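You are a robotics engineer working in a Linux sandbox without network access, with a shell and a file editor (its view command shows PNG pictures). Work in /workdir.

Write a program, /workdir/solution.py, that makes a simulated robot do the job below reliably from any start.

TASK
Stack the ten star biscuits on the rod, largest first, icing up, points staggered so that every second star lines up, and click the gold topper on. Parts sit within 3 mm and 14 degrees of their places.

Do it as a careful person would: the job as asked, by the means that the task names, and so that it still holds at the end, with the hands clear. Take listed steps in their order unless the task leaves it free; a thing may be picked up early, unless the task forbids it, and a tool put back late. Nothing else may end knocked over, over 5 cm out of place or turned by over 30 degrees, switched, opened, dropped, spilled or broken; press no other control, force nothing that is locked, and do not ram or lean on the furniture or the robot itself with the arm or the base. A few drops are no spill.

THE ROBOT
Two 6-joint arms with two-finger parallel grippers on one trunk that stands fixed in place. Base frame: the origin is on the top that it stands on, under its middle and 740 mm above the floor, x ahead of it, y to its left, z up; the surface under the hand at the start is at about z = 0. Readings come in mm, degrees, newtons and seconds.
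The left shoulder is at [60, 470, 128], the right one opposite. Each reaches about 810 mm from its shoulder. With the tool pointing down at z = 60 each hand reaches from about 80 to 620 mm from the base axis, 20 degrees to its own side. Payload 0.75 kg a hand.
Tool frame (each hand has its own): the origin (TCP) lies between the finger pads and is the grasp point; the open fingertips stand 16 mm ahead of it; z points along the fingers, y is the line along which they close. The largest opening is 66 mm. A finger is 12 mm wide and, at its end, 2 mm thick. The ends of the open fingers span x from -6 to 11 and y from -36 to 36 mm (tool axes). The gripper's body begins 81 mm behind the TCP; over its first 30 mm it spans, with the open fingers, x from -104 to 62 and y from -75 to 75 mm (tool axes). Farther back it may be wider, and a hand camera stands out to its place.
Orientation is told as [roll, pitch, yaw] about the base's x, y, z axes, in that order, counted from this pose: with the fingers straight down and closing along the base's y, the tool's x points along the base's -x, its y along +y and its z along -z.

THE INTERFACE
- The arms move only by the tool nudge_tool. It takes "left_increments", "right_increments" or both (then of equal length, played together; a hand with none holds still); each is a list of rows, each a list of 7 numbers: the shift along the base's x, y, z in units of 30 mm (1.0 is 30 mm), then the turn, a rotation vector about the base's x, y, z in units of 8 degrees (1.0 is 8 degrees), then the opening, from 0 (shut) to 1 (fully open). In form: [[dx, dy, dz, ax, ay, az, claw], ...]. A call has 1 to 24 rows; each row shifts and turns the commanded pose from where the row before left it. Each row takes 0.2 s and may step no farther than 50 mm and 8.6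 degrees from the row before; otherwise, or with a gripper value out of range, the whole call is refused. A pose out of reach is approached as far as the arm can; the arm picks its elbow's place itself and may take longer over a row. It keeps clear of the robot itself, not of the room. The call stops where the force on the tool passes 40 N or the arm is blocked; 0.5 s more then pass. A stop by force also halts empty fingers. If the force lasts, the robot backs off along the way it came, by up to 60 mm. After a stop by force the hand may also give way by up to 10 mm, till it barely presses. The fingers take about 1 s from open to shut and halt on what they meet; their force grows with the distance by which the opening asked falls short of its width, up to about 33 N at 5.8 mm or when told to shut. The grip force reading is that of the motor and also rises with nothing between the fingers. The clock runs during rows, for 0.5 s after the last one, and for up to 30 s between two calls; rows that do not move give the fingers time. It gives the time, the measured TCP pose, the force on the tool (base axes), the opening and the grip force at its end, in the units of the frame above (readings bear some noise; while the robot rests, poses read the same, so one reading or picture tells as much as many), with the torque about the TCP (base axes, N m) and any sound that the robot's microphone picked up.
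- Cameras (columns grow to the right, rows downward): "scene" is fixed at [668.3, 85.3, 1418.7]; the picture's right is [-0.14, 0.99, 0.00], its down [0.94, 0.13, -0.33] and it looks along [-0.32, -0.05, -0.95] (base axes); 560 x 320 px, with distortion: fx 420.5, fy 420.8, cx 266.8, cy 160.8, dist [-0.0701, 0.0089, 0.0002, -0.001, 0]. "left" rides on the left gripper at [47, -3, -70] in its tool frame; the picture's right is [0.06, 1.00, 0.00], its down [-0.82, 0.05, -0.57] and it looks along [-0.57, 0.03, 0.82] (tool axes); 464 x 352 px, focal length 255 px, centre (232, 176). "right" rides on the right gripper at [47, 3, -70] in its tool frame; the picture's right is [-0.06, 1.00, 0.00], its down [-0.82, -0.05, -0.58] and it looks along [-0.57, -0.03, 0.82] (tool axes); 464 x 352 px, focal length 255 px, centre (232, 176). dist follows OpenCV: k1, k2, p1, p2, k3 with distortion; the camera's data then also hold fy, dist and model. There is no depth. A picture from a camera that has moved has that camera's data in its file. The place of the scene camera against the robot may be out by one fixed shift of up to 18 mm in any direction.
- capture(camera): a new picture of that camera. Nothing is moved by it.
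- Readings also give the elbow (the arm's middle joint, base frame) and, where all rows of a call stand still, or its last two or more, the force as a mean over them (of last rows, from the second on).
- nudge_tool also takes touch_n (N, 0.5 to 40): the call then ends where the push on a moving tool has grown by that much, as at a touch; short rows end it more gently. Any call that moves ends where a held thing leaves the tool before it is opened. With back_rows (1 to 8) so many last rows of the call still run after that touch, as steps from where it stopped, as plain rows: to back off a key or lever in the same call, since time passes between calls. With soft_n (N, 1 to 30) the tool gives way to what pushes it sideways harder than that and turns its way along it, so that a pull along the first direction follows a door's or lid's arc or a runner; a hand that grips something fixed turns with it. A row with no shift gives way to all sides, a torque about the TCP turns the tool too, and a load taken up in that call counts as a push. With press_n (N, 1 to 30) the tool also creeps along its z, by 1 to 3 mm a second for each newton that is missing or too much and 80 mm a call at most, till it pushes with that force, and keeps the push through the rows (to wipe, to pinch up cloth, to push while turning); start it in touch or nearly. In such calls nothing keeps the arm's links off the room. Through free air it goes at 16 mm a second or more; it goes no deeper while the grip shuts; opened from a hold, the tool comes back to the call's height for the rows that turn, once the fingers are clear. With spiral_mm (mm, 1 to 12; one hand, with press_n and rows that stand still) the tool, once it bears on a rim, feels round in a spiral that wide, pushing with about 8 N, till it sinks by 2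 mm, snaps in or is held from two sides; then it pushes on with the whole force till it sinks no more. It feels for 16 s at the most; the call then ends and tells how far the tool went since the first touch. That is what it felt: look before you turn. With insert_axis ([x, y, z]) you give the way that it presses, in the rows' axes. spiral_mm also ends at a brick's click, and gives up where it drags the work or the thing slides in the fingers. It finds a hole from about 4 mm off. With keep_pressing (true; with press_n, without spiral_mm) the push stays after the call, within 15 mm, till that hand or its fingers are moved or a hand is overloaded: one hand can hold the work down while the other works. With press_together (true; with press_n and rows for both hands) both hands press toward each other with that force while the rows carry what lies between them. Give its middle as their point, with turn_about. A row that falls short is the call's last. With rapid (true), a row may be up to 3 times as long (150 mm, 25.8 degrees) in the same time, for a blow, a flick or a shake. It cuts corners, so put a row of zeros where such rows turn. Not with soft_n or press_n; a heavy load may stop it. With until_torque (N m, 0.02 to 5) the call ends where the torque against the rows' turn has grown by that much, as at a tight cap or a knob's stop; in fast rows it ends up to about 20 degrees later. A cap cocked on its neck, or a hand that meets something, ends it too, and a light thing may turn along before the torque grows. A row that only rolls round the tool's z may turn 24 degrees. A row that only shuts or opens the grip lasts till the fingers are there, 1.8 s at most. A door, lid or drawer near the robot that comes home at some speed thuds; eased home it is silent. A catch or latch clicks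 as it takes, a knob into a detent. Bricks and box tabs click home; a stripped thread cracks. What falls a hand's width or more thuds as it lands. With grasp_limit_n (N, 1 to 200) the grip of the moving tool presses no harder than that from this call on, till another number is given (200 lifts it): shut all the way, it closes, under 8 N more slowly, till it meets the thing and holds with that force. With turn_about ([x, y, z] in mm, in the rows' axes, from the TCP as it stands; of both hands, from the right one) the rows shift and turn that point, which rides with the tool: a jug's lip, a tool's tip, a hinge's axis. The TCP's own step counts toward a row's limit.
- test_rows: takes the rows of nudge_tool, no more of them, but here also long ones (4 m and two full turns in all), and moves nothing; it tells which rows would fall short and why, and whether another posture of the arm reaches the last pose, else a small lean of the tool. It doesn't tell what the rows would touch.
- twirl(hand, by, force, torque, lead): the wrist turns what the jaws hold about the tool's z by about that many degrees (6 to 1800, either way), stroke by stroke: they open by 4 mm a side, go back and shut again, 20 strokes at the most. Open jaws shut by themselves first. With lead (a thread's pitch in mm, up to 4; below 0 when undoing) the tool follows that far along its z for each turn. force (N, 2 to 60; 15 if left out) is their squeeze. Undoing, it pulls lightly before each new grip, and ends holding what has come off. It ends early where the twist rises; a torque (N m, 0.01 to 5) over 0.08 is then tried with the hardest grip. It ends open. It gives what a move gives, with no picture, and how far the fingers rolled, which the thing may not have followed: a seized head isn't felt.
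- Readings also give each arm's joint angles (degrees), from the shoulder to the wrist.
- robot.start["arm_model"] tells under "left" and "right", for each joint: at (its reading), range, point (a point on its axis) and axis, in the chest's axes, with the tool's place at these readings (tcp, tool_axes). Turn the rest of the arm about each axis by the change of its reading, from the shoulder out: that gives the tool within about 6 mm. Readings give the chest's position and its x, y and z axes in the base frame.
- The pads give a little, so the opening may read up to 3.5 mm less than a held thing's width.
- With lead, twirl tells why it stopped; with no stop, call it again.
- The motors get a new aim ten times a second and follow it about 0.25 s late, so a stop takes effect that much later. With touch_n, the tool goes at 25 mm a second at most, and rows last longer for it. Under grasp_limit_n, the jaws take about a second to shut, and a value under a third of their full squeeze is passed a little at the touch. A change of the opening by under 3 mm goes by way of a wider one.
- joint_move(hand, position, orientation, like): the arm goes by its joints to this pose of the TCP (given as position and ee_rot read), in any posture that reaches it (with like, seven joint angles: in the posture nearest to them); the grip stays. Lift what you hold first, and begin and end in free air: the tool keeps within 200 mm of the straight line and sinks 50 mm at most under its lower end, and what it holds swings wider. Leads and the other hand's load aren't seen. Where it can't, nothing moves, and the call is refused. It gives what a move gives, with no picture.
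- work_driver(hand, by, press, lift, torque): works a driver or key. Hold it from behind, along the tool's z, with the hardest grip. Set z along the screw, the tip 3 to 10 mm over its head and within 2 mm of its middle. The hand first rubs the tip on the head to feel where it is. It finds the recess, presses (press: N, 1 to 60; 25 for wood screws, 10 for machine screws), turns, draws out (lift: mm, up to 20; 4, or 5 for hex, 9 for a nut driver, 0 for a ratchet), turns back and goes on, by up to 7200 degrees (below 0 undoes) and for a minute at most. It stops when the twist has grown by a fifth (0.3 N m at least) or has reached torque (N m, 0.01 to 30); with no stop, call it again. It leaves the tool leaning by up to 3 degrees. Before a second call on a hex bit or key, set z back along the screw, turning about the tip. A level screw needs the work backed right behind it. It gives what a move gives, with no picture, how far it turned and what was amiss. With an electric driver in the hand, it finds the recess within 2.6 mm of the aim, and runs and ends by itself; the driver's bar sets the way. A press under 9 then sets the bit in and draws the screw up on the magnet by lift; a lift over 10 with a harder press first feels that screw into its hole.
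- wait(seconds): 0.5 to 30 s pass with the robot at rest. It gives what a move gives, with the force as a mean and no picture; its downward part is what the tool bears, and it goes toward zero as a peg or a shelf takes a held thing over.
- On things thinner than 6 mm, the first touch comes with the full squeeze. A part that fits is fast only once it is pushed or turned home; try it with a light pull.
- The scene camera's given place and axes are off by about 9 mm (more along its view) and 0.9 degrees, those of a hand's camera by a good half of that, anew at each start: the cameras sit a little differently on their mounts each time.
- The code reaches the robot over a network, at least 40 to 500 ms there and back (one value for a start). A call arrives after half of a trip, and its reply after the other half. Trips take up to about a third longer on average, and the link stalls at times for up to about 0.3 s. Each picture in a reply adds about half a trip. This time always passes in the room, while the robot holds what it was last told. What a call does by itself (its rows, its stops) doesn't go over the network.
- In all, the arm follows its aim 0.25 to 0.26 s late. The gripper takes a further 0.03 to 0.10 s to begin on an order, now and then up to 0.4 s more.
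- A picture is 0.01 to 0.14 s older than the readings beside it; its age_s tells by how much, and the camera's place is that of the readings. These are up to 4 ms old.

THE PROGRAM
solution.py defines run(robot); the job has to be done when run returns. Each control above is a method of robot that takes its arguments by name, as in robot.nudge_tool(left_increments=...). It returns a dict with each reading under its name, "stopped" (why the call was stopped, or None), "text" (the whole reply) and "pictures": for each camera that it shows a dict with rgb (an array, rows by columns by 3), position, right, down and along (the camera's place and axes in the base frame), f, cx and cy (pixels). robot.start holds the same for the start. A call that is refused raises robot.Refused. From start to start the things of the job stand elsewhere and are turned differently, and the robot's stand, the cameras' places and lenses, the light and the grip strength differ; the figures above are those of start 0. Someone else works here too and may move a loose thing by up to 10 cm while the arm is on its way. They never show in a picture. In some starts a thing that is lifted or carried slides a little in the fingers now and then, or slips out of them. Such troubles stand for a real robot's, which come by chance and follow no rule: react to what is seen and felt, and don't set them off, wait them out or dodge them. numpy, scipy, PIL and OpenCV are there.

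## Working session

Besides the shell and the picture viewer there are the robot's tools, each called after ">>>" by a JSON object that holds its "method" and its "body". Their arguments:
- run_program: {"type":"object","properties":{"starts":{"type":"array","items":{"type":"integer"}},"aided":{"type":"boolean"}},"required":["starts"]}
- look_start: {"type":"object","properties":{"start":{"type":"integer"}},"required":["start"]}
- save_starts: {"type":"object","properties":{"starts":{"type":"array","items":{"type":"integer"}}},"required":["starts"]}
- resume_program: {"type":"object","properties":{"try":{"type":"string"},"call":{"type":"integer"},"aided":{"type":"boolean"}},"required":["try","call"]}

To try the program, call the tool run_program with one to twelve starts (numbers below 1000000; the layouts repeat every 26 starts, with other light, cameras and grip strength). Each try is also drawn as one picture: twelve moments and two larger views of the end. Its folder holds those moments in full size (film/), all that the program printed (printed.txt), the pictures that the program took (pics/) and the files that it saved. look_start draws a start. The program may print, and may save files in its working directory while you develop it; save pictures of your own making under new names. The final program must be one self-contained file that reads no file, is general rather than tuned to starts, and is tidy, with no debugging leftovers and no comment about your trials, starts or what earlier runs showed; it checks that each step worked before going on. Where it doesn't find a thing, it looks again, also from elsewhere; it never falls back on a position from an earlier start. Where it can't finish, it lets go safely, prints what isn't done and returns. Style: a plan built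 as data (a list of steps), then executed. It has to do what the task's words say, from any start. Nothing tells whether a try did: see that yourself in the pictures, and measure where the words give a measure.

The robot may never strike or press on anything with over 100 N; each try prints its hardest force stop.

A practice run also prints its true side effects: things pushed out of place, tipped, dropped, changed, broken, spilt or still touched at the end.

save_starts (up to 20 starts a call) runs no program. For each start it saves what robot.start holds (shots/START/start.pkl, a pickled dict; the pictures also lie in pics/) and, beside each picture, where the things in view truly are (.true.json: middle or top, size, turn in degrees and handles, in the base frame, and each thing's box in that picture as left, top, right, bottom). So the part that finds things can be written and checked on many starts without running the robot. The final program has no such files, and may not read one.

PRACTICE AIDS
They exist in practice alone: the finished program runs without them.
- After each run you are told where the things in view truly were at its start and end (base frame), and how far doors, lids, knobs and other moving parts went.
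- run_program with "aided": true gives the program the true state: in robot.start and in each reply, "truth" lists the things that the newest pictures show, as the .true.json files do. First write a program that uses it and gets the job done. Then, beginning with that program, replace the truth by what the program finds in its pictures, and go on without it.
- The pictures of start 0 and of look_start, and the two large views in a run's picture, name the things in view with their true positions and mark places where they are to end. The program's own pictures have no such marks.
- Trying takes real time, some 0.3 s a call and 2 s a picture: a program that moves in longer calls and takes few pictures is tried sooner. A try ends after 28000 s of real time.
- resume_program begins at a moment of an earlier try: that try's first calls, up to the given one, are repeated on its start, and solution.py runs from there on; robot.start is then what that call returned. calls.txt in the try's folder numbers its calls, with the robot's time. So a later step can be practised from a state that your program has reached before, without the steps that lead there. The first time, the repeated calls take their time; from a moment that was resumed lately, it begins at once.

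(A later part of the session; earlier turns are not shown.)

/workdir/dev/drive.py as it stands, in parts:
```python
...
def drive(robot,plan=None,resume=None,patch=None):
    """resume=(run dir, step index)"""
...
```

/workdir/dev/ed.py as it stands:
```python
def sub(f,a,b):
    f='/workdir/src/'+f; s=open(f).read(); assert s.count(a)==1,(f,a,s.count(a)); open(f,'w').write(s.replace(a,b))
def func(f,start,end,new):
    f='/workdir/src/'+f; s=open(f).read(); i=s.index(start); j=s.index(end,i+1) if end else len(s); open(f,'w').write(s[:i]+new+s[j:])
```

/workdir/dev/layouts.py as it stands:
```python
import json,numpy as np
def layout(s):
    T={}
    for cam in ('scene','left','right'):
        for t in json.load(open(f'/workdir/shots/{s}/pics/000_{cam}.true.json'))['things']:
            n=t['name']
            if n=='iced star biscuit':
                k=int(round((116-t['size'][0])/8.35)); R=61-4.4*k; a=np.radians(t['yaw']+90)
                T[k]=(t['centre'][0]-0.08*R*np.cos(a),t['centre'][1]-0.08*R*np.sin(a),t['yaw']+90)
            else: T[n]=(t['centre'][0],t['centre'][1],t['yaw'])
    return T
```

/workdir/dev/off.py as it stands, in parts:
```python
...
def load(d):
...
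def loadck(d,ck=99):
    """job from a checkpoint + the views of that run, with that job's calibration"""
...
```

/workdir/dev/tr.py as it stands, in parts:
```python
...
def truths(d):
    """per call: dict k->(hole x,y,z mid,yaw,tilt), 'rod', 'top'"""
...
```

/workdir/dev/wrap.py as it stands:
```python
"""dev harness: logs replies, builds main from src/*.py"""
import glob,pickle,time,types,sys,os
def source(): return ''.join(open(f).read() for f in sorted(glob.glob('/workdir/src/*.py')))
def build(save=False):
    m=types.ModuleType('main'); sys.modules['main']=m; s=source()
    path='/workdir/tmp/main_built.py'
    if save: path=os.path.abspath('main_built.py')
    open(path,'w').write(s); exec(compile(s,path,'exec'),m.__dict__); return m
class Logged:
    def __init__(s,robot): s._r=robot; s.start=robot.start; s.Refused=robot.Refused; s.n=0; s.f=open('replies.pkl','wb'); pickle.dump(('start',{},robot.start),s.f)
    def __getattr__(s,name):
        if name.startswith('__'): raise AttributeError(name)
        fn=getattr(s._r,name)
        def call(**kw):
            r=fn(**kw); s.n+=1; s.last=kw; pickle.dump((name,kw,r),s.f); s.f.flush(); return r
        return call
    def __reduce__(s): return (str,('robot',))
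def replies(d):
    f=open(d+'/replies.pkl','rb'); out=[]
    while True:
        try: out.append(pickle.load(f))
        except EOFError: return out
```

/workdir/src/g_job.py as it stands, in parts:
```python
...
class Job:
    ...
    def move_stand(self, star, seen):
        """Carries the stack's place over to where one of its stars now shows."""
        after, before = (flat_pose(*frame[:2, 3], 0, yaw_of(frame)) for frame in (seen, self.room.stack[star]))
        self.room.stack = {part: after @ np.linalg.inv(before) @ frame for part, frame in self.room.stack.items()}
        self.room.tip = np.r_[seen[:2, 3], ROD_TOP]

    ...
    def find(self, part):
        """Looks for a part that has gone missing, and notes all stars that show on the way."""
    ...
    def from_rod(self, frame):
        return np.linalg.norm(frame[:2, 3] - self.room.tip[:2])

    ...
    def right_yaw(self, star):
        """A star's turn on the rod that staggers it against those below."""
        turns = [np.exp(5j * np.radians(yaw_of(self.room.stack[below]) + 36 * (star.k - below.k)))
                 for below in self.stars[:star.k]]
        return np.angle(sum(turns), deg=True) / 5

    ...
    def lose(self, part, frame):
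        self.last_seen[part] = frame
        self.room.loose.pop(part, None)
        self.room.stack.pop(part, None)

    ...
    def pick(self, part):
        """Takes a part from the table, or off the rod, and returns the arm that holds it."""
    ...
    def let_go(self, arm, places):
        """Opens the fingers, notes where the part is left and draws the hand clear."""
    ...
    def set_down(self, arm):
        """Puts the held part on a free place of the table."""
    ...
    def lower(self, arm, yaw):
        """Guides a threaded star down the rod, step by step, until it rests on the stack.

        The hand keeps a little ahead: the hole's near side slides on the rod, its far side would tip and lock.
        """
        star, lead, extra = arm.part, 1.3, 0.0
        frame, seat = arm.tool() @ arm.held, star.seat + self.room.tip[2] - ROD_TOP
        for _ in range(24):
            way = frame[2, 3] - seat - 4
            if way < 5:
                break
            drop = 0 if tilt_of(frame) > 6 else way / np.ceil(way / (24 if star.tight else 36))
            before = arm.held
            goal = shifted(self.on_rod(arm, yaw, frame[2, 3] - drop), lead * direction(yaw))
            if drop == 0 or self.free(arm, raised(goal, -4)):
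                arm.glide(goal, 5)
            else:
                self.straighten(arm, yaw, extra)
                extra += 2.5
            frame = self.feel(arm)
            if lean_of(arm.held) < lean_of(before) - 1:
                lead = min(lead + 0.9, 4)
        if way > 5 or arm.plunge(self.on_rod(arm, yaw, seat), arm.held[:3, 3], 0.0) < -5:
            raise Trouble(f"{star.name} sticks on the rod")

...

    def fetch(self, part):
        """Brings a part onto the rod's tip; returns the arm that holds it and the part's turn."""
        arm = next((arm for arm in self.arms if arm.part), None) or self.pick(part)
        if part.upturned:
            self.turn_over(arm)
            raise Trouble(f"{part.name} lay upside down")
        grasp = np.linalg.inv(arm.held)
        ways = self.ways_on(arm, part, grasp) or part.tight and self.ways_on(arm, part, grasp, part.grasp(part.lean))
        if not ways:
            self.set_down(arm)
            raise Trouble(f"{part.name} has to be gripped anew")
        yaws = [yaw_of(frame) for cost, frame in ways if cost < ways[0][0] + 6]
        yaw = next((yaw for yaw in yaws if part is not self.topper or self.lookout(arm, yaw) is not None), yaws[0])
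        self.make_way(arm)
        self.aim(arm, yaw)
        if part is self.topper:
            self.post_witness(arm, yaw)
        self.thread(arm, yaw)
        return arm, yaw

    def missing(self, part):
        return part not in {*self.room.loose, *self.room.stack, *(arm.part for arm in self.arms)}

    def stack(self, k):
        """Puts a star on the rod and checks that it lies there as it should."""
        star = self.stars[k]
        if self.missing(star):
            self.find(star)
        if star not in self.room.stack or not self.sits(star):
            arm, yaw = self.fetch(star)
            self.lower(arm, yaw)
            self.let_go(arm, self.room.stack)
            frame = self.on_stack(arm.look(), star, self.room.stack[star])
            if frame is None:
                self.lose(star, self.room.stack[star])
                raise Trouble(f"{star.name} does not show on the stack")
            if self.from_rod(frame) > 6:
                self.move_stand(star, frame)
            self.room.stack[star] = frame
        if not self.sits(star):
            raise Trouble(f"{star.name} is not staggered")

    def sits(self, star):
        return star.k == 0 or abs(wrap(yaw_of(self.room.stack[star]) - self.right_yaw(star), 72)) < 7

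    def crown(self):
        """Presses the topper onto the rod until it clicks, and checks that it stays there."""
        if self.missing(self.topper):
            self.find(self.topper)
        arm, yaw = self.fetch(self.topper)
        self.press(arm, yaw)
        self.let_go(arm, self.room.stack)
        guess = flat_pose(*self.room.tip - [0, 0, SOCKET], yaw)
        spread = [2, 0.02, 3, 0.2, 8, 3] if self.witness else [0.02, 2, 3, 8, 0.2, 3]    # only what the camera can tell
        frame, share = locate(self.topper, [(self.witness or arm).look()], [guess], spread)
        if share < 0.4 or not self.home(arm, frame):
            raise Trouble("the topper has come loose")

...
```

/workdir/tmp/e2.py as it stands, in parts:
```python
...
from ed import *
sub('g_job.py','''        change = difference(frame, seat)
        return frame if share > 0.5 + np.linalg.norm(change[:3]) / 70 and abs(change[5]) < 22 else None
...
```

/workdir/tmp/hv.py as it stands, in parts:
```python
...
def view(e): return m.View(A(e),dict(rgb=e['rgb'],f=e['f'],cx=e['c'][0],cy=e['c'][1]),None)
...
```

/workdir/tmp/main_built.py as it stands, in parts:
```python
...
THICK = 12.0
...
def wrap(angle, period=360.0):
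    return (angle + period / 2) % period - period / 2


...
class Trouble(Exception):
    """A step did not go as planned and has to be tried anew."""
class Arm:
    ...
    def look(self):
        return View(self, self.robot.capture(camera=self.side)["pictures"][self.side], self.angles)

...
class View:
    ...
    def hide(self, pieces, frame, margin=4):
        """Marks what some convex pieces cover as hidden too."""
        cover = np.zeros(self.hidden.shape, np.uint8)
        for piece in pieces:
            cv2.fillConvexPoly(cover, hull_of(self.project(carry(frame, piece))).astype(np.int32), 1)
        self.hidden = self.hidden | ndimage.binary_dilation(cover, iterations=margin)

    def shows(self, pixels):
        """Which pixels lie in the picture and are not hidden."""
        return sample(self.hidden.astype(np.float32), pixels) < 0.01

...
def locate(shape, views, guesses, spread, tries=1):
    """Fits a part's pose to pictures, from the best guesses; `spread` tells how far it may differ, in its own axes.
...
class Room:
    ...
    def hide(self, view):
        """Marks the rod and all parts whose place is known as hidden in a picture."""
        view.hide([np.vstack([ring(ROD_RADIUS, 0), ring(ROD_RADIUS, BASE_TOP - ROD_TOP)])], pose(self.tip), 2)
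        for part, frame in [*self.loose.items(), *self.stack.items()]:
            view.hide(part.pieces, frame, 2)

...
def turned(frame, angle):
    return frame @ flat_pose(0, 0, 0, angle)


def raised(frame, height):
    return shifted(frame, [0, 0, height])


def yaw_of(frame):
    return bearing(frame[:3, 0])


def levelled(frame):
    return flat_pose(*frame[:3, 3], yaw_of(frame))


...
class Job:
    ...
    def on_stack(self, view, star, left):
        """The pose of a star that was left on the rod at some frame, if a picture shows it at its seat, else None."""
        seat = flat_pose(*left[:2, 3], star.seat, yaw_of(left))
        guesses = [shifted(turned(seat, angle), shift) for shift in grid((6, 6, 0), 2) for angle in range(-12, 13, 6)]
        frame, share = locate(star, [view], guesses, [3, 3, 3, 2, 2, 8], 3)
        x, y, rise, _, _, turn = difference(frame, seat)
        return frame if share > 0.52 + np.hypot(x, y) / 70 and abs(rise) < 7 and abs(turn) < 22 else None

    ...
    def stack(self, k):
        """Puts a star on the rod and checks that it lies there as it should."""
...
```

```bash
cd /workdir && cat dev/off.py; sed -n 1,135p src/c_vision.py
```

```text
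import sys,pickle; sys.path.insert(0,'/workdir/dev')
import wrap; m=wrap.build(); import numpy as np, cv2
from layouts import layout
np.set_printoptions(precision=2,suppress=True,linewidth=170)
class R: pass
def load(d):
    rep=wrap.replies(d); r=R(); r.start=rep[0][2]
    arms={s:m.Arm(r,s) for s in('left','right')}; views=[]
    for i,(name,kw,x) in enumerate(rep[1:],1):
        if name=='capture':
            if kw['camera']=='scene': continue
            a=arms[kw['camera']]; v=m.View(a,x['pictures'][a.side],a.angles); v.n=i; views.append(v)
        elif 'left_position' in x:
            for a in arms.values():
                if a.side+'_increments' in kw or name=='wait': a.read(x)
    return r,arms,views
def draw(v,pts=(),scale=2,cols=((0,0,255),(255,0,0),(0,255,255),(255,0,255))):
    im=cv2.resize(v.rgb.astype(np.uint8)[:,:,::-1],None,fx=scale,fy=scale,interpolation=cv2.INTER_CUBIC)
    for P,c in zip(pts,cols):
        for p in np.reshape(P,(-1,2)):
            if np.isfinite(p).all() and np.abs(p).max()<3000: cv2.circle(im,(int(p[0]*scale),int(p[1]*scale)),1,c,-1)
    return im
def sheet(ims,cols,out='/workdir/tmp/a.png'):
    ims=list(ims)
    while len(ims)%cols: ims.append(ims[0]*0)
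    cv2.imwrite(out,np.vstack([np.hstack(ims[i:i+cols]) for i in range(0,len(ims),cols)]))
class Lazy:
    def __init__(s): s.raw={}; s.done={}
    def __contains__(s,n): return n in s.raw
    def __iter__(s): return iter(s.raw)
    def __getitem__(s,n):
        if n not in s.done:
            a,p,q,w=s.raw[n]; v=s.done[n]=m.View(a,p,q); v.width=w
        return s.done[n]
def loadck(d,ck=99):
    """job from a checkpoint + the views of that run, with that job's calibration"""
    _,job=pickle.load(open(f'/workdir/runs/{d}/ck{ck}.pkl','rb')); rep=wrap.replies('/workdir/runs/'+d); views=Lazy()
    first=min(int(l[1:l.index(']')]) for l in open(f'/workdir/runs/{d}/log.txt') if l[0]=='[')
    arms={a.side:a for a in job.arms}
    for i,(name,kw,x) in enumerate(rep):
        if name=='capture':
            if kw['camera']=='scene': continue
            a=arms[kw['camera']]; p=x['pictures'][a.side]; views.raw[first+i]=(a,p,a.angles,a.width)
        elif 'left_position' in x:
            for a in arms.values(): a.read(x)
    return job,views


# ---------------------------------------------------------------- pictures

def camera_pose(picture):
    axes = np.array([picture["right"], picture["down"], picture["along"]]).T
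    return pose(picture["position"], Rotation.from_matrix(axes).as_matrix())


def sample(image, pixels):
    """Interpolates an image at pixel positions; NaN outside it."""
    return ndimage.map_coordinates(image, [pixels[..., 1] - 0.5, pixels[..., 0] - 0.5], order=1, cval=np.nan)


def hull_of(corners):
    return corners[cv2.convexHull(corners.astype(np.float32), returnPoints=False)[:, 0]]


def outside(pixels, corners):
    """How far pixels lie outside the convex hull of some corners; below zero within it."""
    hull = hull_of(corners)
    normals = (np.roll(hull, -1, 0) - hull)[:, ::-1] * [1, -1]
    normals /= np.linalg.norm(normals, axis=1)[:, None] + 1e-9
    return (pixels @ normals.T - (hull * normals).sum(1)).max(1)


class View:
    """A picture from a hand's camera with the posture at which it was taken."""

    def __init__(self, arm, picture, angles):
        self.arm, self.angles, self.width = arm, angles, arm.width
        self.rgb = picture["rgb"].astype(np.float32)
        self.focal, self.centre = picture["f"], np.array([picture["cx"], picture["cy"]])
        red, green, blue = np.moveaxis(self.rgb, -1, 0)
        self.vivid = green - 0.4 * red - 0.6 * blue    # near zero for wood, dough and all greys
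        self.golden = np.minimum(self.vivid, 0.23 * red + 0.13 * green - 0.36 * blue)    # and for icing too
        self.warmth = (red - blue) / (red + green + blue + 20)
        self.redness = (red - green) / (red + green + blue + 20)
        self.iced = (self.vivid > 20) & (green > red + 8)
        self.baked = (self.redness > 0.095) & (self.golden < 12)
        dark = (cv2.GaussianBlur(self.rgb.max(-1), (0, 0), 1) < 0.45 * np.percentile(self.rgb.max(-1), 80))
        labels, _ = ndimage.label(dark & (self.vivid < 12) & (np.abs(red - blue) < 25))
        self.hidden = ndimage.binary_dilation((np.bincount(labels.ravel()) > 3000)[labels] & (labels > 0),
                                              iterations=3)    # by the fingers

    @property
    def tool(self):
        return self.arm.tool(self.angles)

    @property
    def camera(self):
        return self.tool @ self.arm.mount()

    def project(self, points, camera=None):
        local = carry(np.linalg.inv(self.camera if camera is None else camera), points)
        return local[..., :2] / np.maximum(local[..., 2:], 1e-3) * self.focal + self.centre

    def hide(self, pieces, frame, margin=4):
        """Marks what some convex pieces cover as hidden too."""
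        cover = np.zeros(self.hidden.shape, np.uint8)
        for piece in pieces:
            cv2.fillConvexPoly(cover, hull_of(self.project(carry(frame, piece))).astype(np.int32), 1)
        self.hidden = self.hidden | ndimage.binary_dilation(cover, iterations=margin)

    def shows(self, pixels):
        """Which pixels lie in the picture and are not hidden."""
        return sample(self.hidden.astype(np.float32), pixels) < 0.01

    def rays(self, pixels):
        """Lines of sight in the camera's frame."""
        return np.c_[(pixels - self.centre) / self.focal, np.ones(len(pixels))]

    def cast(self, pixels, height, camera=None):
        """Where lines of sight meet a level plane, and the size of a pixel there."""
        camera = self.camera if camera is None else camera
        rays = self.rays(pixels) @ camera[:3, :3].T
        depth = (height - camera[2, 3]) / np.minimum(rays[:, 2], -1e-3)
        return camera[:3, 3] + rays * depth[:, None], np.abs(depth) / self.focal

    def normals(self, points, tangents, camera):
        along = self.project(points + 0.01 * tangents, camera) - self.project(points, camera)
        return along[:, ::-1] * [-1, 1] / (np.linalg.norm(along, axis=1)[:, None] + 1e-12)

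    def contrast(self, image, points, tangents, shifts, gap, camera):
        """How much an image rises across each edge point of a model, at each of some shifts of the model."""
        pixels, step = self.project(points + shifts[:, None], camera), gap * self.normals(points, tangents, camera)
        return np.nan_to_num(sample(image, pixels + step) - sample(image, pixels - step))

    def edges(self, image, points, tangents, reach, camera):
        """Seeks the steepest rise of an image across the projected edges of a model."""
        pixels, normals = self.project(points, camera), self.normals(points, tangents, camera)
        offsets = np.arange(-reach - 1, reach + 1.1, 0.5)
        profiles = sample(cv2.GaussianBlur(image, (0, 0), 0.7), pixels[:, None] + normals[:, None] * offsets[:, None])
        rises = np.nan_to_num(profiles[:, 3:] - profiles[:, :-3])
        best = np.clip(rises.argmax(1), 1, rises.shape[1] - 2)
        before, rise, after = (rises[np.arange(len(best)), best + step] for step in (-1, 0, 1))
        offset = offsets[best] + 0.75 + 0.25 * (after - before) / np.maximum(2 * rise - before - after, 1e-6)
        peak = (rise >= before) & (rise >= after)
        return Edges(self, pixels + normals * np.where(peak, offset, 0)[:, None], normals, rise * peak)

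    def outlines(self, image, mask, least):
        """Sub-pixel outlines of the blobs in a mask, where an image falls to half, less what borders on the fingers."""
        labels, _ = ndimage.label(mask)
        for label, box in enumerate(ndimage.find_objects(labels), 1):
            box = tuple(slice(max(side.start - 4, 0), side.stop + 4) for side in box)
            blob, values = labels[box] == label, image[box]
            core = ndimage.binary_erosion(blob).astype(np.float32)
            if blob.sum() < least or not core.any():
                continue
            weight = cv2.GaussianBlur(core, (0, 0), 4)
            level = values - cv2.GaussianBlur(values * core, (0, 0), 4) / (weight + 1e-6) / 2
            usable = ndimage.binary_dilation(blob, iterations=2) & (weight > 1e-3) & ~self.hidden[box]
            points = []
            for step, (a, b) in (((1, 0), (np.s_[:, :-1], np.s_[:, 1:])), ((0, 1), (np.s_[:-1], np.s_[1:]))):
                crossing = (level[a] * level[b] < 0) & usable[a] & usable[b]
                share = level[a][crossing] / (level[a][crossing] - level[b][crossing])
                points.append(np.argwhere(crossing)[:, ::-1] + np.outer(share, step))
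            corner = np.array([box[1].start, box[0].start]) + 0.5
            yield np.vstack(points) + corner, np.argwhere(blob)[:, ::-1] + corner

    def icing(self):
        return self.outlines(self.vivid, self.iced, 70)

    def gold(self):
        mask = ndimage.binary_opening((self.golden > np.minimum(19, 4 + 0.1 * self.rgb[..., 0])) & (self.redness > 0))
        return [(self.halfway(outline, self.golden), area) for outline, area in self.outlines(self.golden, mask, 50)]

    def dough(self):
        image, mask = self.redness - 0.03, ndimage.binary_opening(self.baked)
        return [(self.halfway(outline, image), area) for outline, area in self.outlines(image, mask, 70)]

    def halfway(self, pixels, image):
        """Moves a blob's outline to where the light is halfway between that on its two sides."""
        slopes = np.array([sample(slope, pixels) for slope in np.gradient(cv2.GaussianBlur(image, (0, 0), 1))[::-1]]).T
        outward = -slopes / (np.linalg.norm(slopes, axis=1)[:, None] + 1e-9)
```

```bash
cd /workdir && cat > tmp/bl.py <<'EOF'
import sys,time; sys.path.insert(0,'/workdir/dev')
from off import *
from tr import truths
import glob,copy
for d in sys.argv[1:]:
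    job,views=loadck(d,11); T=truths('runs/'+d); o=[]
    for k in range(1,10):
        n,j=pickle.load(open(f'runs/{d}/ck{k+2}.pkl','rb')); v=views[n]; s,b=job.stars[k],job.stars[k-1]
        F=j.room.stack[j.stars[k]]; B=j.room.stack[j.stars[k-1]]
        v.hide(s.pieces,F,2); t=time.time()
        seen=[]; loc=m.locate
        def spy(*a,**kw):
            r=loc(*a,**kw); seen.append(r[1]); return r
        m.locate=spy
        f=job.on_stack(v,b,m.turned(B,17*(-1)**k)); m.locate=loc
        true=T[n][k-1][3]-T[n][k][3] if k-1 in T[n] and k in T[n] else np.nan
        o.append('%s(%.2f)'%('None' if f is None else '%.1f'%m.wrap(m.yaw_of(f)-m.yaw_of(F)-true,72),seen[0]))
    print(d,*o,'%.1fs'%(time.time()-t),flush=True)
EOF
timeout 550 python tmp/bl.py $(ls runs | grep 057_)
```

```text
057_start108 0.5(0.89) 0.0(0.95) -0.0(0.78) None(0.33) -4.8(0.67) None(0.45) None(0.58) None(0.53) None(0.46) 0.1s
057_start114 0.1(0.89) None(0.44) -4.0(0.71) None(0.48) -0.1(0.78) None(0.70) None(0.60) None(0.58) None(0.32) 0.1s
057_start115 -0.0(1.00) -0.9(0.83) None(0.54) 0.3(0.89) 0.0(0.95) 0.6(1.00) -1.1(0.94) 1.0(0.89) None(0.38) 0.1s
057_start116 -0.7(0.89) 0.0(0.89) -0.0(0.90) None(0.35) -0.3(0.94) 0.0(1.00) -1.0(0.89) None(0.30) None(0.32) 0.1s
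057_start117 0.0(0.78) -0.3(0.89) -4.7(0.62) 0.7(0.67) 0.6(1.00) 0.7(1.00) 0.4(1.00) None(0.65) None(0.50) 0.1s
057_start118 -0.1(1.00) -0.5(0.92) 0.4(0.72) -0.1(0.89) 0.1(1.00) None(0.53) -0.6(0.89) None(0.50) None(0.20) 0.1s
057_start119 0.8(0.89) None(0.50) -0.1(0.78) None(0.28) None(0.64) 0.0(1.00) None(0.52) 0.1(0.78) None(0.50) 0.1s
057_start120 None(0.56) None(0.44) -0.4(1.00) -0.3(0.78) None(0.65) 0.4(0.89) -0.2(0.89) None(0.54) None(0.48) 0.1s
057_start121 0.1(1.00) -0.3(0.78) -0.0(0.89) 0.6(0.94) None(0.70) None(0.56) None(0.57) None(0.50) None(0.36) 0.1s
057_start122 0.0(1.00) -1.0(0.78) None(0.50) -0.7(0.72) 0.2(0.94) -0.1(0.83) None(0.45) None(0.58) None(0.28) 0.1s
```

```bash
cd /workdir && cat > tmp/bl.py <<'EOF'
import sys,time; sys.path.insert(0,'/workdir/dev')
from off import *
from tr import truths
import glob,copy
for d in sys.argv[1:]:
    job,views=loadck(d,11); T=truths('runs/'+d); o=[]
    for k in range(1,10):
        n,j=pickle.load(open(f'runs/{d}/ck{k+2}.pkl','rb')); v=views[n]; s,b=job.stars[k],job.stars[k-1]
        F=j.room.stack[j.stars[k]]; B=j.room.stack[j.stars[k-1]]
        v.hide(s.pieces,F,1); t=time.time()
        f,share=m.locate(b,[v],[m.turned(m.raised(m.levelled(F),-12),a) for a in range(1,72,3)],[1,1,0.5,0.1,0.1,5],3)
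        true=T[n][k-1][3]-T[n][k][3] if k-1 in T[n] and k in T[n] else np.nan
        o.append('%.1f(%.2f)'%(m.wrap(m.yaw_of(f)-m.yaw_of(F)-true,72),share))
    print(d,*o,'%.1fs'%(time.time()-t),flush=True)
EOF
timeout 550 python tmp/bl.py $(ls runs | grep 057_)
```

```text
057_start108 0.5(1.00) 0.1(0.96) -0.0(0.89) 0.1(0.67) -0.0(0.96) -0.2(0.95) -0.3(0.89) 0.2(1.00) -0.6(0.78) 0.1s
057_start114 0.2(0.94) 0.4(0.67) -0.0(0.91) -0.1(0.83) -0.0(0.89) 0.9(1.00) -0.5(1.00) -0.4(0.89) 0.8(0.78) 0.0s
057_start115 -0.1(1.00) -1.0(0.84) 0.0(0.91) 0.3(0.89) 0.0(0.96) 0.6(1.00) -0.7(1.00) 0.5(0.89) 10.4(0.32) 0.0s
057_start116 -0.7(0.94) 0.1(0.90) -0.0(0.91) -0.1(0.67) -0.3(0.95) 0.0(1.00) -0.5(1.00) -0.1(0.78) -0.7(0.50) 0.0s
057_start117 0.2(0.89) -0.3(0.89) 0.3(1.00) 0.6(0.78) 0.5(1.00) 0.5(1.00) 0.4(0.95) -0.0(0.78) -2.3(0.72) 0.1s
057_start118 -0.2(1.00) -0.6(0.92) 0.1(0.83) -0.5(0.89) 0.0(1.00) -0.4(0.67) -0.7(0.94) -0.7(0.61) -0.0(0.33) 0.0s
057_start119 0.8(1.00) -0.6(0.78) -0.0(0.78) 0.0(0.50) -0.1(0.95) -0.0(1.00) -0.5(0.94) 0.1(0.94) -1.0(0.83) 0.0s
057_start120 0.0(0.94) 0.5(0.78) -0.3(0.95) -0.3(0.89) 0.2(1.00) -0.1(1.00) -0.5(0.95) 0.2(0.94) -0.1(0.89) 0.0s
057_start121 0.2(1.00) -0.2(0.83) 0.1(0.89) 0.7(1.00) -0.3(1.00) -0.1(0.89) -1.0(1.00) 0.4(0.94) -0.3(0.89) 0.0s
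057_start122 0.1(1.00) -0.9(0.83) 0.0(0.90) 0.0(0.67) 0.3(0.95) -0.3(0.89) 8.6(0.60) -0.1(0.78) 4.0(0.33) 0.0s
```

```bash
cd /workdir && cp -r src tmp/src_056 && cat > tmp/e3.py <<'EOF'
import sys; sys.path.insert(0,'dev')
from ed import *
func('g_job.py','    def stack(self, k):','    def crown(self):','''    def sits(self, star, within=7):
        return star in self.room.stack and (
            star.k == 0 or abs(wrap(yaw_of(self.room.stack[star]) - self.right_yaw(star), 72)) < within)

    def inspect(self, view, star):
        """Notes how a star that was just let go lies on the stack, and the one under it if enough of it shows."""
        frame = self.on_stack(view, star, self.room.stack[star])
        if frame is None:
            self.lose(star, self.room.stack[star])
            raise Trouble(f"{star.name} does not show on the stack")
        if self.from_rod(frame) > 6:
            self.move_stand(star, frame)
        self.room.stack[star] = frame
        if star.k > 0:
            view.hide(star.pieces, frame, 1)
            guesses = [turned(raised(levelled(frame), -THICK), angle) for angle in range(0, 72, 3)]
            under, share = locate(self.stars[star.k - 1], [view], guesses, [1, 1, 0.5, 0.1, 0.1, 5], 3)
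            if share > 0.7:
                self.room.stack[self.stars[star.k - 1]] = under

    def stack(self, k):
        """Puts a star on the rod; takes it off again first if one under it has been turned out of line."""
        star = self.stars[k]
        if self.missing(star):
            self.find(star)
        if not all(self.sits(below, 11) for below in self.stars[:k]):
            if star not in self.room.loose:
                self.set_down(self.holder(star))
            self.stack(k - 1)
        if not self.sits(star):
            arm, yaw = self.fetch(star)
            self.lower(arm, yaw)
            self.let_go(arm, self.room.stack)
            self.inspect(arm.look(), star)
        if not self.sits(star) or not all(self.sits(below, 11) for below in self.stars[:k]):
            raise Trouble(f"{star.name} is not staggered")

''')
sub('g_job.py','''    def fetch(self, part):
        """Brings a part onto the rod's tip; returns the arm that holds it and the part's turn."""
        arm = next((arm for arm in self.arms if arm.part), None) or self.pick(part)
''','''    def holder(self, part):
        """The arm that holds a part, which is picked up if need be."""
        return next((arm for arm in self.arms if arm.part is part), None) or self.pick(part)

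    def fetch(self, part):
        """Brings a part onto the rod's tip; returns the arm that holds it and the part's turn."""
        arm = self.holder(part)
''')
sub('g_job.py','''            way = frame[2, 3] - seat - 4
''','''            way = frame[2, 3] - seat - 4 - star.k / 3
''')
EOF
python tmp/e3.py && cat > dev/twist.py <<'EOF'
"""rig: a star is placed 16 degrees off and recorded as right"""
def patch(ks):
    def p(m):
        todo=set(ks); ry=m.Job.right_yaw; st=m.Job.stack
        m.Job.right_yaw=lambda job,star: ry(job,star)+16*(star.k in todo)
        def stack(job,k):
            st(job,k)
            if k in todo:
                todo.discard(k); s=job.stars[k]; job.room.stack[s]=m.turned(job.room.stack[s],-16); m.log('TWISTED',k)
        m.Job.stack=stack
    return p
EOF
cat > solution.py <<'EOF'
import sys; sys.path.insert(0,'/workdir/dev'); import drive, twist
def run(robot):
    s=round(robot.start['left_position'][0]*10+robot.start['left_position'][1]*70)
    drive.drive(robot,patch=twist.patch([[1,6],[2,8],[3,7],[4],[5]][s%5]))
EOF
python -c "
import sys; sys.path.insert(0,'dev'); import wrap; wrap.build()"
```

```text
(no output)
```

>>> {"method": "run_program", "body": {"starts": [123,124,125,126,127,128,129,130,131,132], "aided": true}}

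```text
start 123: the program ran to its end; ended at 1053 s after 647 calls; force stops 0; side effects: none; picture: runs/058_start123/film.png
truly, at the start (base frame, mm): biscuit tree stand middle [269.0, 73.0, 77.0], turned 84.0 degrees; iced star biscuit middle [34.0, -227.0, 6.0], turned -98.0 degrees; iced star biscuit middle [285.0, 259.0, 6.0], turned 54.0 degrees; iced star biscuit middle [464.0, 170.0, 6.0], turned -103.0 degrees; iced star biscuit middle [379.0, -106.0, 6.0], turned 53.0 degrees; iced star biscuit middle [275.0, 416.0, 6.0], turned 163.0 degrees; iced star biscuit middle [229.0, -121.0, 6.0], turned -68.0 degrees; iced star biscuit middle [447.0, 28.0, 6.0], turned -123.0 degrees; iced star biscuit middle [134.0, -349.0, 6.0], turned -36.0 degrees; iced star biscuit middle [400.0, 415.0, 6.0], turned 175.0 degrees; iced star biscuit middle [294.0, -257.0, 6.0], turned -29.0 degrees; star topper middle [429.0, 306.0, 23.0], turned 81.0 degrees
truly, at the end (base frame, mm): biscuit tree stand middle [269.0, 71.0, 77.0], turned 84.0 degrees; iced star biscuit middle [274.0, 73.0, 28.0], turned -60.0 degrees; iced star biscuit middle [265.0, 74.0, 40.0], turned 48.0 degrees; iced star biscuit middle [272.0, 68.0, 52.0], turned -131.0 degrees; iced star biscuit middle [265.0, 73.0, 64.0], turned 48.0 degrees; iced star biscuit middle [272.0, 68.0, 76.0], turned -132.0 degrees; iced star biscuit middle [272.0, 70.0, 88.0], turned -96.0 degrees; iced star biscuit middle [271.0, 68.0, 100.0], turned -132.0 degrees; iced star biscuit middle [267.0, 69.0, 112.0], turned 136.0 degrees; iced star biscuit middle [267.0, 69.0, 124.0], turned 157.0 degrees; iced star biscuit middle [270.0, 73.0, 136.0], turned -23.0 degrees; star topper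 middle [269.0, 71.0, 166.0], turned 120.0 degrees
109 star 2 is not where it was
288 star 5 is not staggered

start 124: the program ran to its end; ended at 919 s after 634 calls; force stops 0; side effects: none; picture: runs/058_start124/film.png
truly, at the start (base frame, mm): biscuit tree stand middle [276.0, -72.0, 77.0], turned -94.0 degrees; iced star biscuit middle [235.0, -418.0, 6.0], turned -30.0 degrees; iced star biscuit middle [279.0, 118.0, 6.0], turned 70.0 degrees; iced star biscuit middle [496.0, 212.0, 6.0], turned -69.0 degrees; iced star biscuit middle [508.0, -163.0, 6.0], turned -36.0 degrees; iced star biscuit middle [247.0, 290.0, 6.0], turned -99.0 degrees; iced star biscuit middle [238.0, -255.0, 6.0], turned 138.0 degrees; iced star biscuit middle [577.0, -11.0, 6.0], turned -61.0 degrees; iced star biscuit middle [504.0, -311.0, 6.0], turned -123.0 degrees; iced star biscuit middle [468.0, 100.0, 6.0], turned -19.0 degrees; iced star biscuit middle [406.0, -35.0, 6.0], turned 2.0 degrees; star topper middle [163.0, 63.0, 23.0], turned -84.0 degrees
truly, at the end (base frame, mm): biscuit tree stand middle [276.0, -72.0, 77.0], turned -94.0 degrees; iced star biscuit middle [280.0, -69.0, 28.0], turned -63.0 degrees; iced star biscuit middle [272.0, -68.0, 40.0], turned 45.0 degrees; iced star biscuit middle [280.0, -69.0, 52.0], turned -62.0 degrees; iced star biscuit middle [278.0, -68.0, 64.0], turned -26.0 degrees; iced star biscuit middle [275.0, -68.0, 76.0], turned 10.0 degrees; iced star biscuit middle [276.0, -75.0, 88.0], turned -170.0 degrees; iced star biscuit middle [279.0, -70.0, 100.0], turned -62.0 degrees; iced star biscuit middle [278.0, -72.0, 112.0], turned -98.0 degrees; iced star biscuit middle [277.0, -70.0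, 124.0], turned -45.0 degrees; iced star biscuit middle [276.0, -70.0, 136.0], turned -25.0 degrees; star topper middle [275.0, -72.0, 166.0], turned -121.0 degrees
236 star 4 is not staggered

start 125: the program ran to its end; ended at 1296 s after 778 calls; force stops 0; side effects: none; picture: runs/058_start125/film.png
truly, at the start (base frame, mm): biscuit tree stand middle [302.0, -60.0, 77.0], turned -93.0 degrees; iced star biscuit middle [588.0, -368.0, 6.0], turned -133.0 degrees; iced star biscuit middle [295.0, 146.0, 6.0], turned 111.0 degrees; iced star biscuit middle [545.0, 198.0, 6.0], turned 52.0 degrees; iced star biscuit middle [217.0, -266.0, 6.0], turned 61.0 degrees; iced star biscuit middle [123.0, 343.0, 6.0], turned -22.0 degrees; iced star biscuit middle [440.0, -190.0, 6.0], turned 21.0 degrees; iced star biscuit middle [427.0, 157.0, 6.0], turned 90.0 degrees; iced star biscuit middle [393.0, -389.0, 6.0], turned -153.0 degrees; iced star biscuit middle [253.0, 280.0, 6.0], turned -93.0 degrees; iced star biscuit middle [472.0, 24.0, 6.0], turned 32.0 degrees; star topper middle [95.0, 10.0, 23.0], turned -134.0 degrees
truly, at the end (base frame, mm): biscuit tree stand middle [301.0, -57.0, 77.0], turned -98.0 degrees; iced star biscuit middle [296.0, -54.0, 28.0], turned 51.0 degrees; iced star biscuit middle [296.0, -57.0, 40.0], turned 87.0 degrees; iced star biscuit middle [302.0, -53.0, 52.0], turned -21.0 degrees; iced star biscuit middle [299.0, -53.0, 64.0], turned 15.0 degrees; iced star biscuit middle [297.0, -59.0, 76.0], turned 123.0 degrees; iced star biscuit middle [300.0, -54.0, 88.0], turned 15.0 degrees; iced star biscuit middle [298.0, -54.0, 100.0], turned 48.0 degrees; iced star biscuit middle [302.0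, -58.0, 112.0], turned -132.0 degrees; iced star biscuit middle [302.0, -54.0, 124.0], turned -24.0 degrees; iced star biscuit middle [300.0, -55.0, 136.0], turned 10.0 degrees; star topper middle [301.0, -57.0, 166.0], turned -120.0 degrees; separator plate middle [180.0, 800.0, 24.0], turned -90.0 degrees
382 star 5 is not staggered
616 star 9 is not staggered

start 126: the program ran to its end; ended at 943 s after 578 calls; force stops 0; side effects: none; picture: runs/058_start126/film.png
truly, at the start (base frame, mm): biscuit tree stand middle [174.0, 16.0, 77.0], turned -79.0 degrees; iced star biscuit middle [90.0, -309.0, 6.0], turned 102.0 degrees; iced star biscuit middle [70.0, 186.0, 6.0], turned 160.0 degrees; iced star biscuit middle [364.0, 354.0, 6.0], turned -92.0 degrees; iced star biscuit middle [446.0, -218.0, 6.0], turned 178.0 degrees; iced star biscuit middle [158.0, 321.0, 6.0], turned -109.0 degrees; iced star biscuit middle [223.0, -180.0, 6.0], turned 65.0 degrees; iced star biscuit middle [475.0, 199.0, 6.0], turned -12.0 degrees; iced star biscuit middle [409.0, -114.0, 6.0], turned 156.0 degrees; iced star biscuit middle [232.0, 178.0, 6.0], turned -36.0 degrees; iced star biscuit middle [301.0, -280.0, 6.0], turned 74.0 degrees; star topper middle [297.0, 99.0, 23.0], turned -174.0 degrees
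truly, at the end (base frame, mm): biscuit tree stand middle [171.0, 13.0, 77.0], turned -79.0 degrees; iced star biscuit middle [167.0, 18.0, 28.0], turned 44.0 degrees; iced star biscuit middle [169.0, 9.0, 40.0], turned 152.0 degrees; iced star biscuit middle [176.0, 13.0, 52.0], turned -100.0 degrees; iced star biscuit middle [175.0, 11.0, 64.0], turned -136.0 degrees; iced star biscuit middle [169.0, 17.0, 76.0], turned 44.0 degrees; iced star biscuit middle [168.0, 15.0, 88.0], turned 80.0 degrees; iced star biscuit middle [173.0, 17.0, 100.0], turned -28.0 degrees; iced star biscuit middle [173.0, 12.0, 112.0], turned -121.0 degrees; iced star biscuit middle [173.0, 16.0, 124.0], turned -28.0 degrees; iced star biscuit middle [170.0, 11.0, 136.0], turned 152.0 degrees; star topper middle [171.0, 14.0, 166.0], turned 105.0 degrees
264 star 5 is not staggered

start 127: the program ran to its end; ended at 1087 s after 671 calls; force stops 0; side effects: none; picture: runs/058_start127/film.png
truly, at the start (base frame, mm): biscuit tree stand middle [254.0, -110.0, 77.0], turned 106.0 degrees; iced star biscuit middle [274.0, -430.0, 6.0], turned -131.0 degrees; iced star biscuit middle [346.0, 93.0, 6.0], turned 131.0 degrees; iced star biscuit middle [594.0, 33.0, 6.0], turned 42.0 degrees; iced star biscuit middle [519.0, -341.0, 6.0], turned 152.0 degrees; iced star biscuit middle [182.0, 280.0, 6.0], turned -129.0 degrees; iced star biscuit middle [212.0, -260.0, 6.0], turned -79.0 degrees; iced star biscuit middle [606.0, -129.0, 6.0], turned 162.0 degrees; iced star biscuit middle [367.0, -286.0, 6.0], turned -64.0 degrees; iced star biscuit middle [454.0, 240.0, 6.0], turned -76.0 degrees; iced star biscuit middle [403.0, -200.0, 6.0], turned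 35.0 degrees; star topper middle [390.0, 250.0, 23.0], turned -39.0 degrees
truly, at the end (base frame, mm): biscuit tree stand middle [255.0, -108.0, 77.0], turned 106.0 degrees; iced star biscuit middle [256.0, -104.0, 28.0], turned -19.0 degrees; iced star biscuit middle [250.0, -109.0, 40.0], turned 88.0 degrees; iced star biscuit middle [257.0, -104.0, 52.0], turned -21.0 degrees; iced star biscuit middle [258.0, -111.0, 64.0], turned -129.0 degrees; iced star biscuit middle [259.0, -109.0, 76.0], turned -93.0 degrees; iced star biscuit middle [254.0, -111.0, 88.0], turned 159.0 degrees; iced star biscuit middle [256.0, -111.0, 100.0], turned -165.0 degrees; iced star biscuit middle [257.0, -107.0, 112.0], turned -57.0 degrees; iced star biscuit middle [254.0, -107.0, 124.0], turned 51.0 degrees; iced star biscuit middle [255.0, -106.0, 136.0], turned 18.0 degrees; star topper middle [255.0, -109.0, 166.0], turned -76.0 degrees
91 the right arm was stopped: stopped in row 4 (right hand): the held thing left the tool; the commanded pose is now the measured one
113 the right arm was stopped: stopped in row 9 (right hand): the held thing left the tool; the commanded pose is now the measured one
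278 star 5 is not staggered
516 star 9 is not staggered

start 128: the program ran to its end; ended at 897 s after 624 calls; force stops 0; side effects: none; picture: runs/058_start128/film.png
truly, at the start (base frame, mm): biscuit tree stand middle [247.0, -31.0, 77.0], turned -97.0 degrees; iced star biscuit middle [234.0, -342.0, 6.0], turned -122.0 degrees; iced star biscuit middle [312.0, 157.0, 6.0], turned -10.0 degrees; iced star biscuit middle [336.0, 326.0, 6.0], turned 4.0 degrees; iced star biscuit middle [416.0, -222.0, 6.0], turned -28.0 degrees; iced star biscuit middle [141.0, 296.0, 6.0], turned -58.0 degrees; iced star biscuit middle [176.0, -177.0, 6.0], turned -101.0 degrees; iced star biscuit middle [407.0, 41.0, 6.0], turned -161.0 degrees; iced star biscuit middle [512.0, 83.0, 6.0], turned -14.0 degrees; iced star biscuit middle [91.0, 73.0, 6.0], turned -105.0 degrees; iced star biscuit middle [366.0, -42.0, 6.0], turned -3.0 degrees; star topper middle [-20.0, 107.0, 23.0], turned -28.0 degrees
truly, at the end (base frame, mm): biscuit tree stand middle [245.0, -33.0, 77.0], turned -96.0 degrees; iced star biscuit middle [240.0, -36.0, 28.0], turned 117.0 degrees; iced star biscuit middle [244.0, -28.0, 40.0], turned 6.0 degrees; iced star biscuit middle [249.0, -33.0, 52.0], turned -101.0 degrees; iced star biscuit middle [244.0, -28.0, 64.0], turned 7.0 degrees; iced star biscuit middle [241.0, -34.0, 76.0], turned 115.0 degrees; iced star biscuit middle [248.0, -31.0, 88.0], turned -65.0 degrees; iced star biscuit middle [245.0, -35.0, 100.0], turned -173.0 degrees; iced star biscuit middle [247.0, -31.0, 112.0], turned -49.0 degrees; iced star biscuit middle [247.0, -33.0, 124.0], turned -102.0 degrees; iced star biscuit middle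 [244.0, -31.0, 136.0], turned 7.0 degrees; star topper middle [245.0, -33.0, 166.0], turned -74.0 degrees
282 star 5 is not staggered

start 129: the program ran to its end; ended at 1086 s after 717 calls; force stops 0; side effects: none; picture: runs/058_start129/film.png
truly, at the start (base frame, mm): biscuit tree stand middle [165.0, 78.0, 77.0], turned -95.0 degrees; iced star biscuit middle [34.0, -299.0, 6.0], turned 101.0 degrees; iced star biscuit middle [172.0, 261.0, 6.0], turned -30.0 degrees; iced star biscuit middle [376.0, 371.0, 6.0], turned -84.0 degrees; iced star biscuit middle [297.0, -123.0, 6.0], turned -143.0 degrees; iced star biscuit middle [204.0, 504.0, 6.0], turned -160.0 degrees; iced star biscuit middle [106.0, -165.0, 6.0], turned 107.0 degrees; iced star biscuit middle [414.0, 254.0, 6.0], turned 19.0 degrees; iced star biscuit middle [241.0, -265.0, 6.0], turned -158.0 degrees; iced star biscuit middle [449.0, -67.0, 6.0], turned -126.0 degrees; iced star biscuit middle [324.0, 53.0, 6.0], turned 24.0 degrees; star topper middle [298.0, 160.0, 23.0], turned -141.0 degrees
truly, at the end (base frame, mm): biscuit tree stand middle [164.0, 76.0, 77.0], turned -95.0 degrees; iced star biscuit middle [170.0, 75.0, 28.0], turned -98.0 degrees; iced star biscuit middle [163.0, 81.0, 40.0], turned 6.0 degrees; iced star biscuit middle [168.0, 75.0, 52.0], turned -100.0 degrees; iced star biscuit middle [167.0, 73.0, 64.0], turned -140.0 degrees; iced star biscuit middle [168.0, 75.0, 76.0], turned -100.0 degrees; iced star biscuit middle [163.0, 73.0, 88.0], turned 152.0 degrees; iced star biscuit middle [166.0, 79.0, 100.0], turned -28.0 degrees; iced star biscuit middle [167.0, 77.0, 112.0], turned -64.0 degrees; iced star biscuit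 middle [166.0, 76.0, 124.0], turned -101.0 degrees; iced star biscuit middle [163.0, 77.0, 136.0], turned 79.0 degrees; star topper middle [164.0, 76.0, 166.0], turned 91.0 degrees
202 star 3 is not staggered
499 star 8 is not staggered

start 130: the program ran to its end; ended at 970 s after 618 calls; force stops 0; side effects: none; picture: runs/058_start130/film.png
truly, at the start (base frame, mm): biscuit tree stand middle [200.0, -87.0, 77.0], turned -86.0 degrees; iced star biscuit middle [484.0, -401.0, 6.0], turned 91.0 degrees; iced star biscuit middle [317.0, 77.0, 6.0], turned 42.0 degrees; iced star biscuit middle [341.0, 425.0, 6.0], turned -68.0 degrees; iced star biscuit middle [461.0, -251.0, 6.0], turned 82.0 degrees; iced star biscuit middle [315.0, 236.0, 6.0], turned -167.0 degrees; iced star biscuit middle [342.0, -280.0, 6.0], turned 93.0 degrees; iced star biscuit middle [522.0, -59.0, 6.0], turned 62.0 degrees; iced star biscuit middle [344.0, -176.0, 6.0], turned 177.0 degrees; iced star biscuit middle [419.0, -45.0, 6.0], turned -62.0 degrees; iced star biscuit middle [458.0, -142.0, 6.0], turned 166.0 degrees; star topper middle [305.0, -42.0, 23.0], turned 88.0 degrees
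truly, at the end (base frame, mm): biscuit tree stand middle [201.0, -90.0, 77.0], turned -86.0 degrees; iced star biscuit middle [197.0, -94.0, 28.0], turned 130.0 degrees; iced star biscuit middle [199.0, -85.0, 40.0], turned 22.0 degrees; iced star biscuit middle [197.0, -93.0, 52.0], turned 130.0 degrees; iced star biscuit middle [197.0, -90.0, 64.0], turned 94.0 degrees; iced star biscuit middle [202.0, -93.0, 76.0], turned -158.0 degrees; iced star biscuit middle [197.0, -90.0, 88.0], turned 94.0 degrees; iced star biscuit middle [198.0, -92.0, 100.0], turned 130.0 degrees; iced star biscuit middle [200.0, -92.0, 112.0], turned 166.0 degrees; iced star biscuit middle [203.0, -90.0, 124.0], turned -86.0 degrees; iced star biscuit middle [200.0, -92.0, 136.0], turned 166.0 degrees; star topper middle [201.0, -90.0, 166.0], turned 104.0 degrees; separator plate middle [180.0, 800.0, 24.0], turned -90.0 degrees
349 star 6 is not staggered

start 131: the program ran to its end; ended at 895 s after 635 calls; force stops 0; side effects: none; picture: runs/058_start131/film.png
truly, at the start (base frame, mm): biscuit tree stand middle [263.0, 5.0, 77.0], turned 15.0 degrees; iced star biscuit middle [304.0, -345.0, 6.0], turned 157.0 degrees; iced star biscuit middle [212.0, 190.0, 6.0], turned -32.0 degrees; iced star biscuit middle [488.0, 380.0, 6.0], turned 16.0 degrees; iced star biscuit middle [490.0, -117.0, 6.0], turned 128.0 degrees; iced star biscuit middle [289.0, 383.0, 6.0], turned -109.0 degrees; iced star biscuit middle [101.0, -31.0, 6.0], turned 10.0 degrees; iced star biscuit middle [447.0, 87.0, 6.0], turned 127.0 degrees; iced star biscuit middle [170.0, -178.0, 6.0], turned 68.0 degrees; iced star biscuit middle [430.0, 272.0, 6.0], turned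 -100.0 degrees; iced star biscuit middle [344.0, 244.0, 6.0], turned 4.0 degrees; star topper middle [-30.0, 93.0, 23.0], turned -89.0 degrees
truly, at the end (base frame, mm): biscuit tree stand middle [263.0, 4.0, 77.0], turned 16.0 degrees; iced star biscuit middle [267.0, 0.0, 28.0], turned -130.0 degrees; iced star biscuit middle [265.0, 9.0, 40.0], turned -22.0 degrees; iced star biscuit middle [266.0, 1.0, 52.0], turned -130.0 degrees; iced star biscuit middle [264.0, 1.0, 64.0], turned -166.0 degrees; iced star biscuit middle [261.0, 1.0, 76.0], turned 158.0 degrees; iced star biscuit middle [264.0, 7.0, 88.0], turned -21.0 degrees; iced star biscuit middle [261.0, 1.0, 100.0], turned 159.0 degrees; iced star biscuit middle [260.0, 6.0, 112.0], turned 51.0 degrees; iced star biscuit middle [262.0, 3.0, 124.0], turned 174.0 degrees; iced star biscuit middle [263.0, 7.0, 136.0], turned -21.0 degrees; star topper middle [263.0, 4.0, 166.0], turned -60.0 degrees
156 star 3 is not where it was
243 star 4 is not staggered

start 132: the program ran to its end; ended at 1006 s after 597 calls; force stops 0; side effects: none; picture: runs/058_start132/film.png
truly, at the start (base frame, mm): biscuit tree stand middle [211.0, -15.0, 77.0], turned -78.0 degrees; iced star biscuit middle [237.0, -341.0, 6.0], turned 174.0 degrees; iced star biscuit middle [52.0, 179.0, 6.0], turned -139.0 degrees; iced star biscuit middle [514.0, 297.0, 6.0], turned -164.0 degrees; iced star biscuit middle [372.0, 14.0, 6.0], turned -9.0 degrees; iced star biscuit middle [213.0, 381.0, 6.0], turned 145.0 degrees; iced star biscuit middle [134.0, -210.0, 6.0], turned 33.0 degrees; iced star biscuit middle [381.0, 193.0, 6.0], turned 73.0 degrees; iced star biscuit middle [409.0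, -222.0, 6.0], turned -45.0 degrees; iced star biscuit middle [486.0, -131.0, 6.0], turned -8.0 degrees; iced star biscuit middle [284.0, 163.0, 6.0], turned 77.0 degrees; star topper middle [200.0, 108.0, 23.0], turned 23.0 degrees
truly, at the end (base frame, mm): biscuit tree stand middle [211.0, -15.0, 77.0], turned -78.0 degrees; iced star biscuit middle [207.0, -12.0, 28.0], turned 42.0 degrees; iced star biscuit middle [211.0, -10.0, 40.0], turned 5.0 degrees; iced star biscuit middle [211.0, -20.0, 52.0], turned -174.0 degrees; iced star biscuit middle [211.0, -12.0, 64.0], turned 6.0 degrees; iced star biscuit middle [214.0, -12.0, 76.0], turned -30.0 degrees; iced star biscuit middle [213.0, -17.0, 88.0], turned -138.0 degrees; iced star biscuit middle [209.0, -13.0, 100.0], turned 41.0 degrees; iced star biscuit middle [211.0, -12.0, 112.0], turned 5.0 degrees; iced star biscuit middle [210.0, -13.0, 124.0], turned 41.0 degrees; iced star biscuit middle [210.0, -15.0, 136.0], turned 78.0 degrees; star topper middle [211.0, -15.0, 166.0], turned 105.0 degrees
272 star 6 is not where it was
351 star 7 is not staggered
380 the left arm was stopped: stopped in row 14 (left hand): the held thing left the tool; the commanded pose is now the measured one
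```

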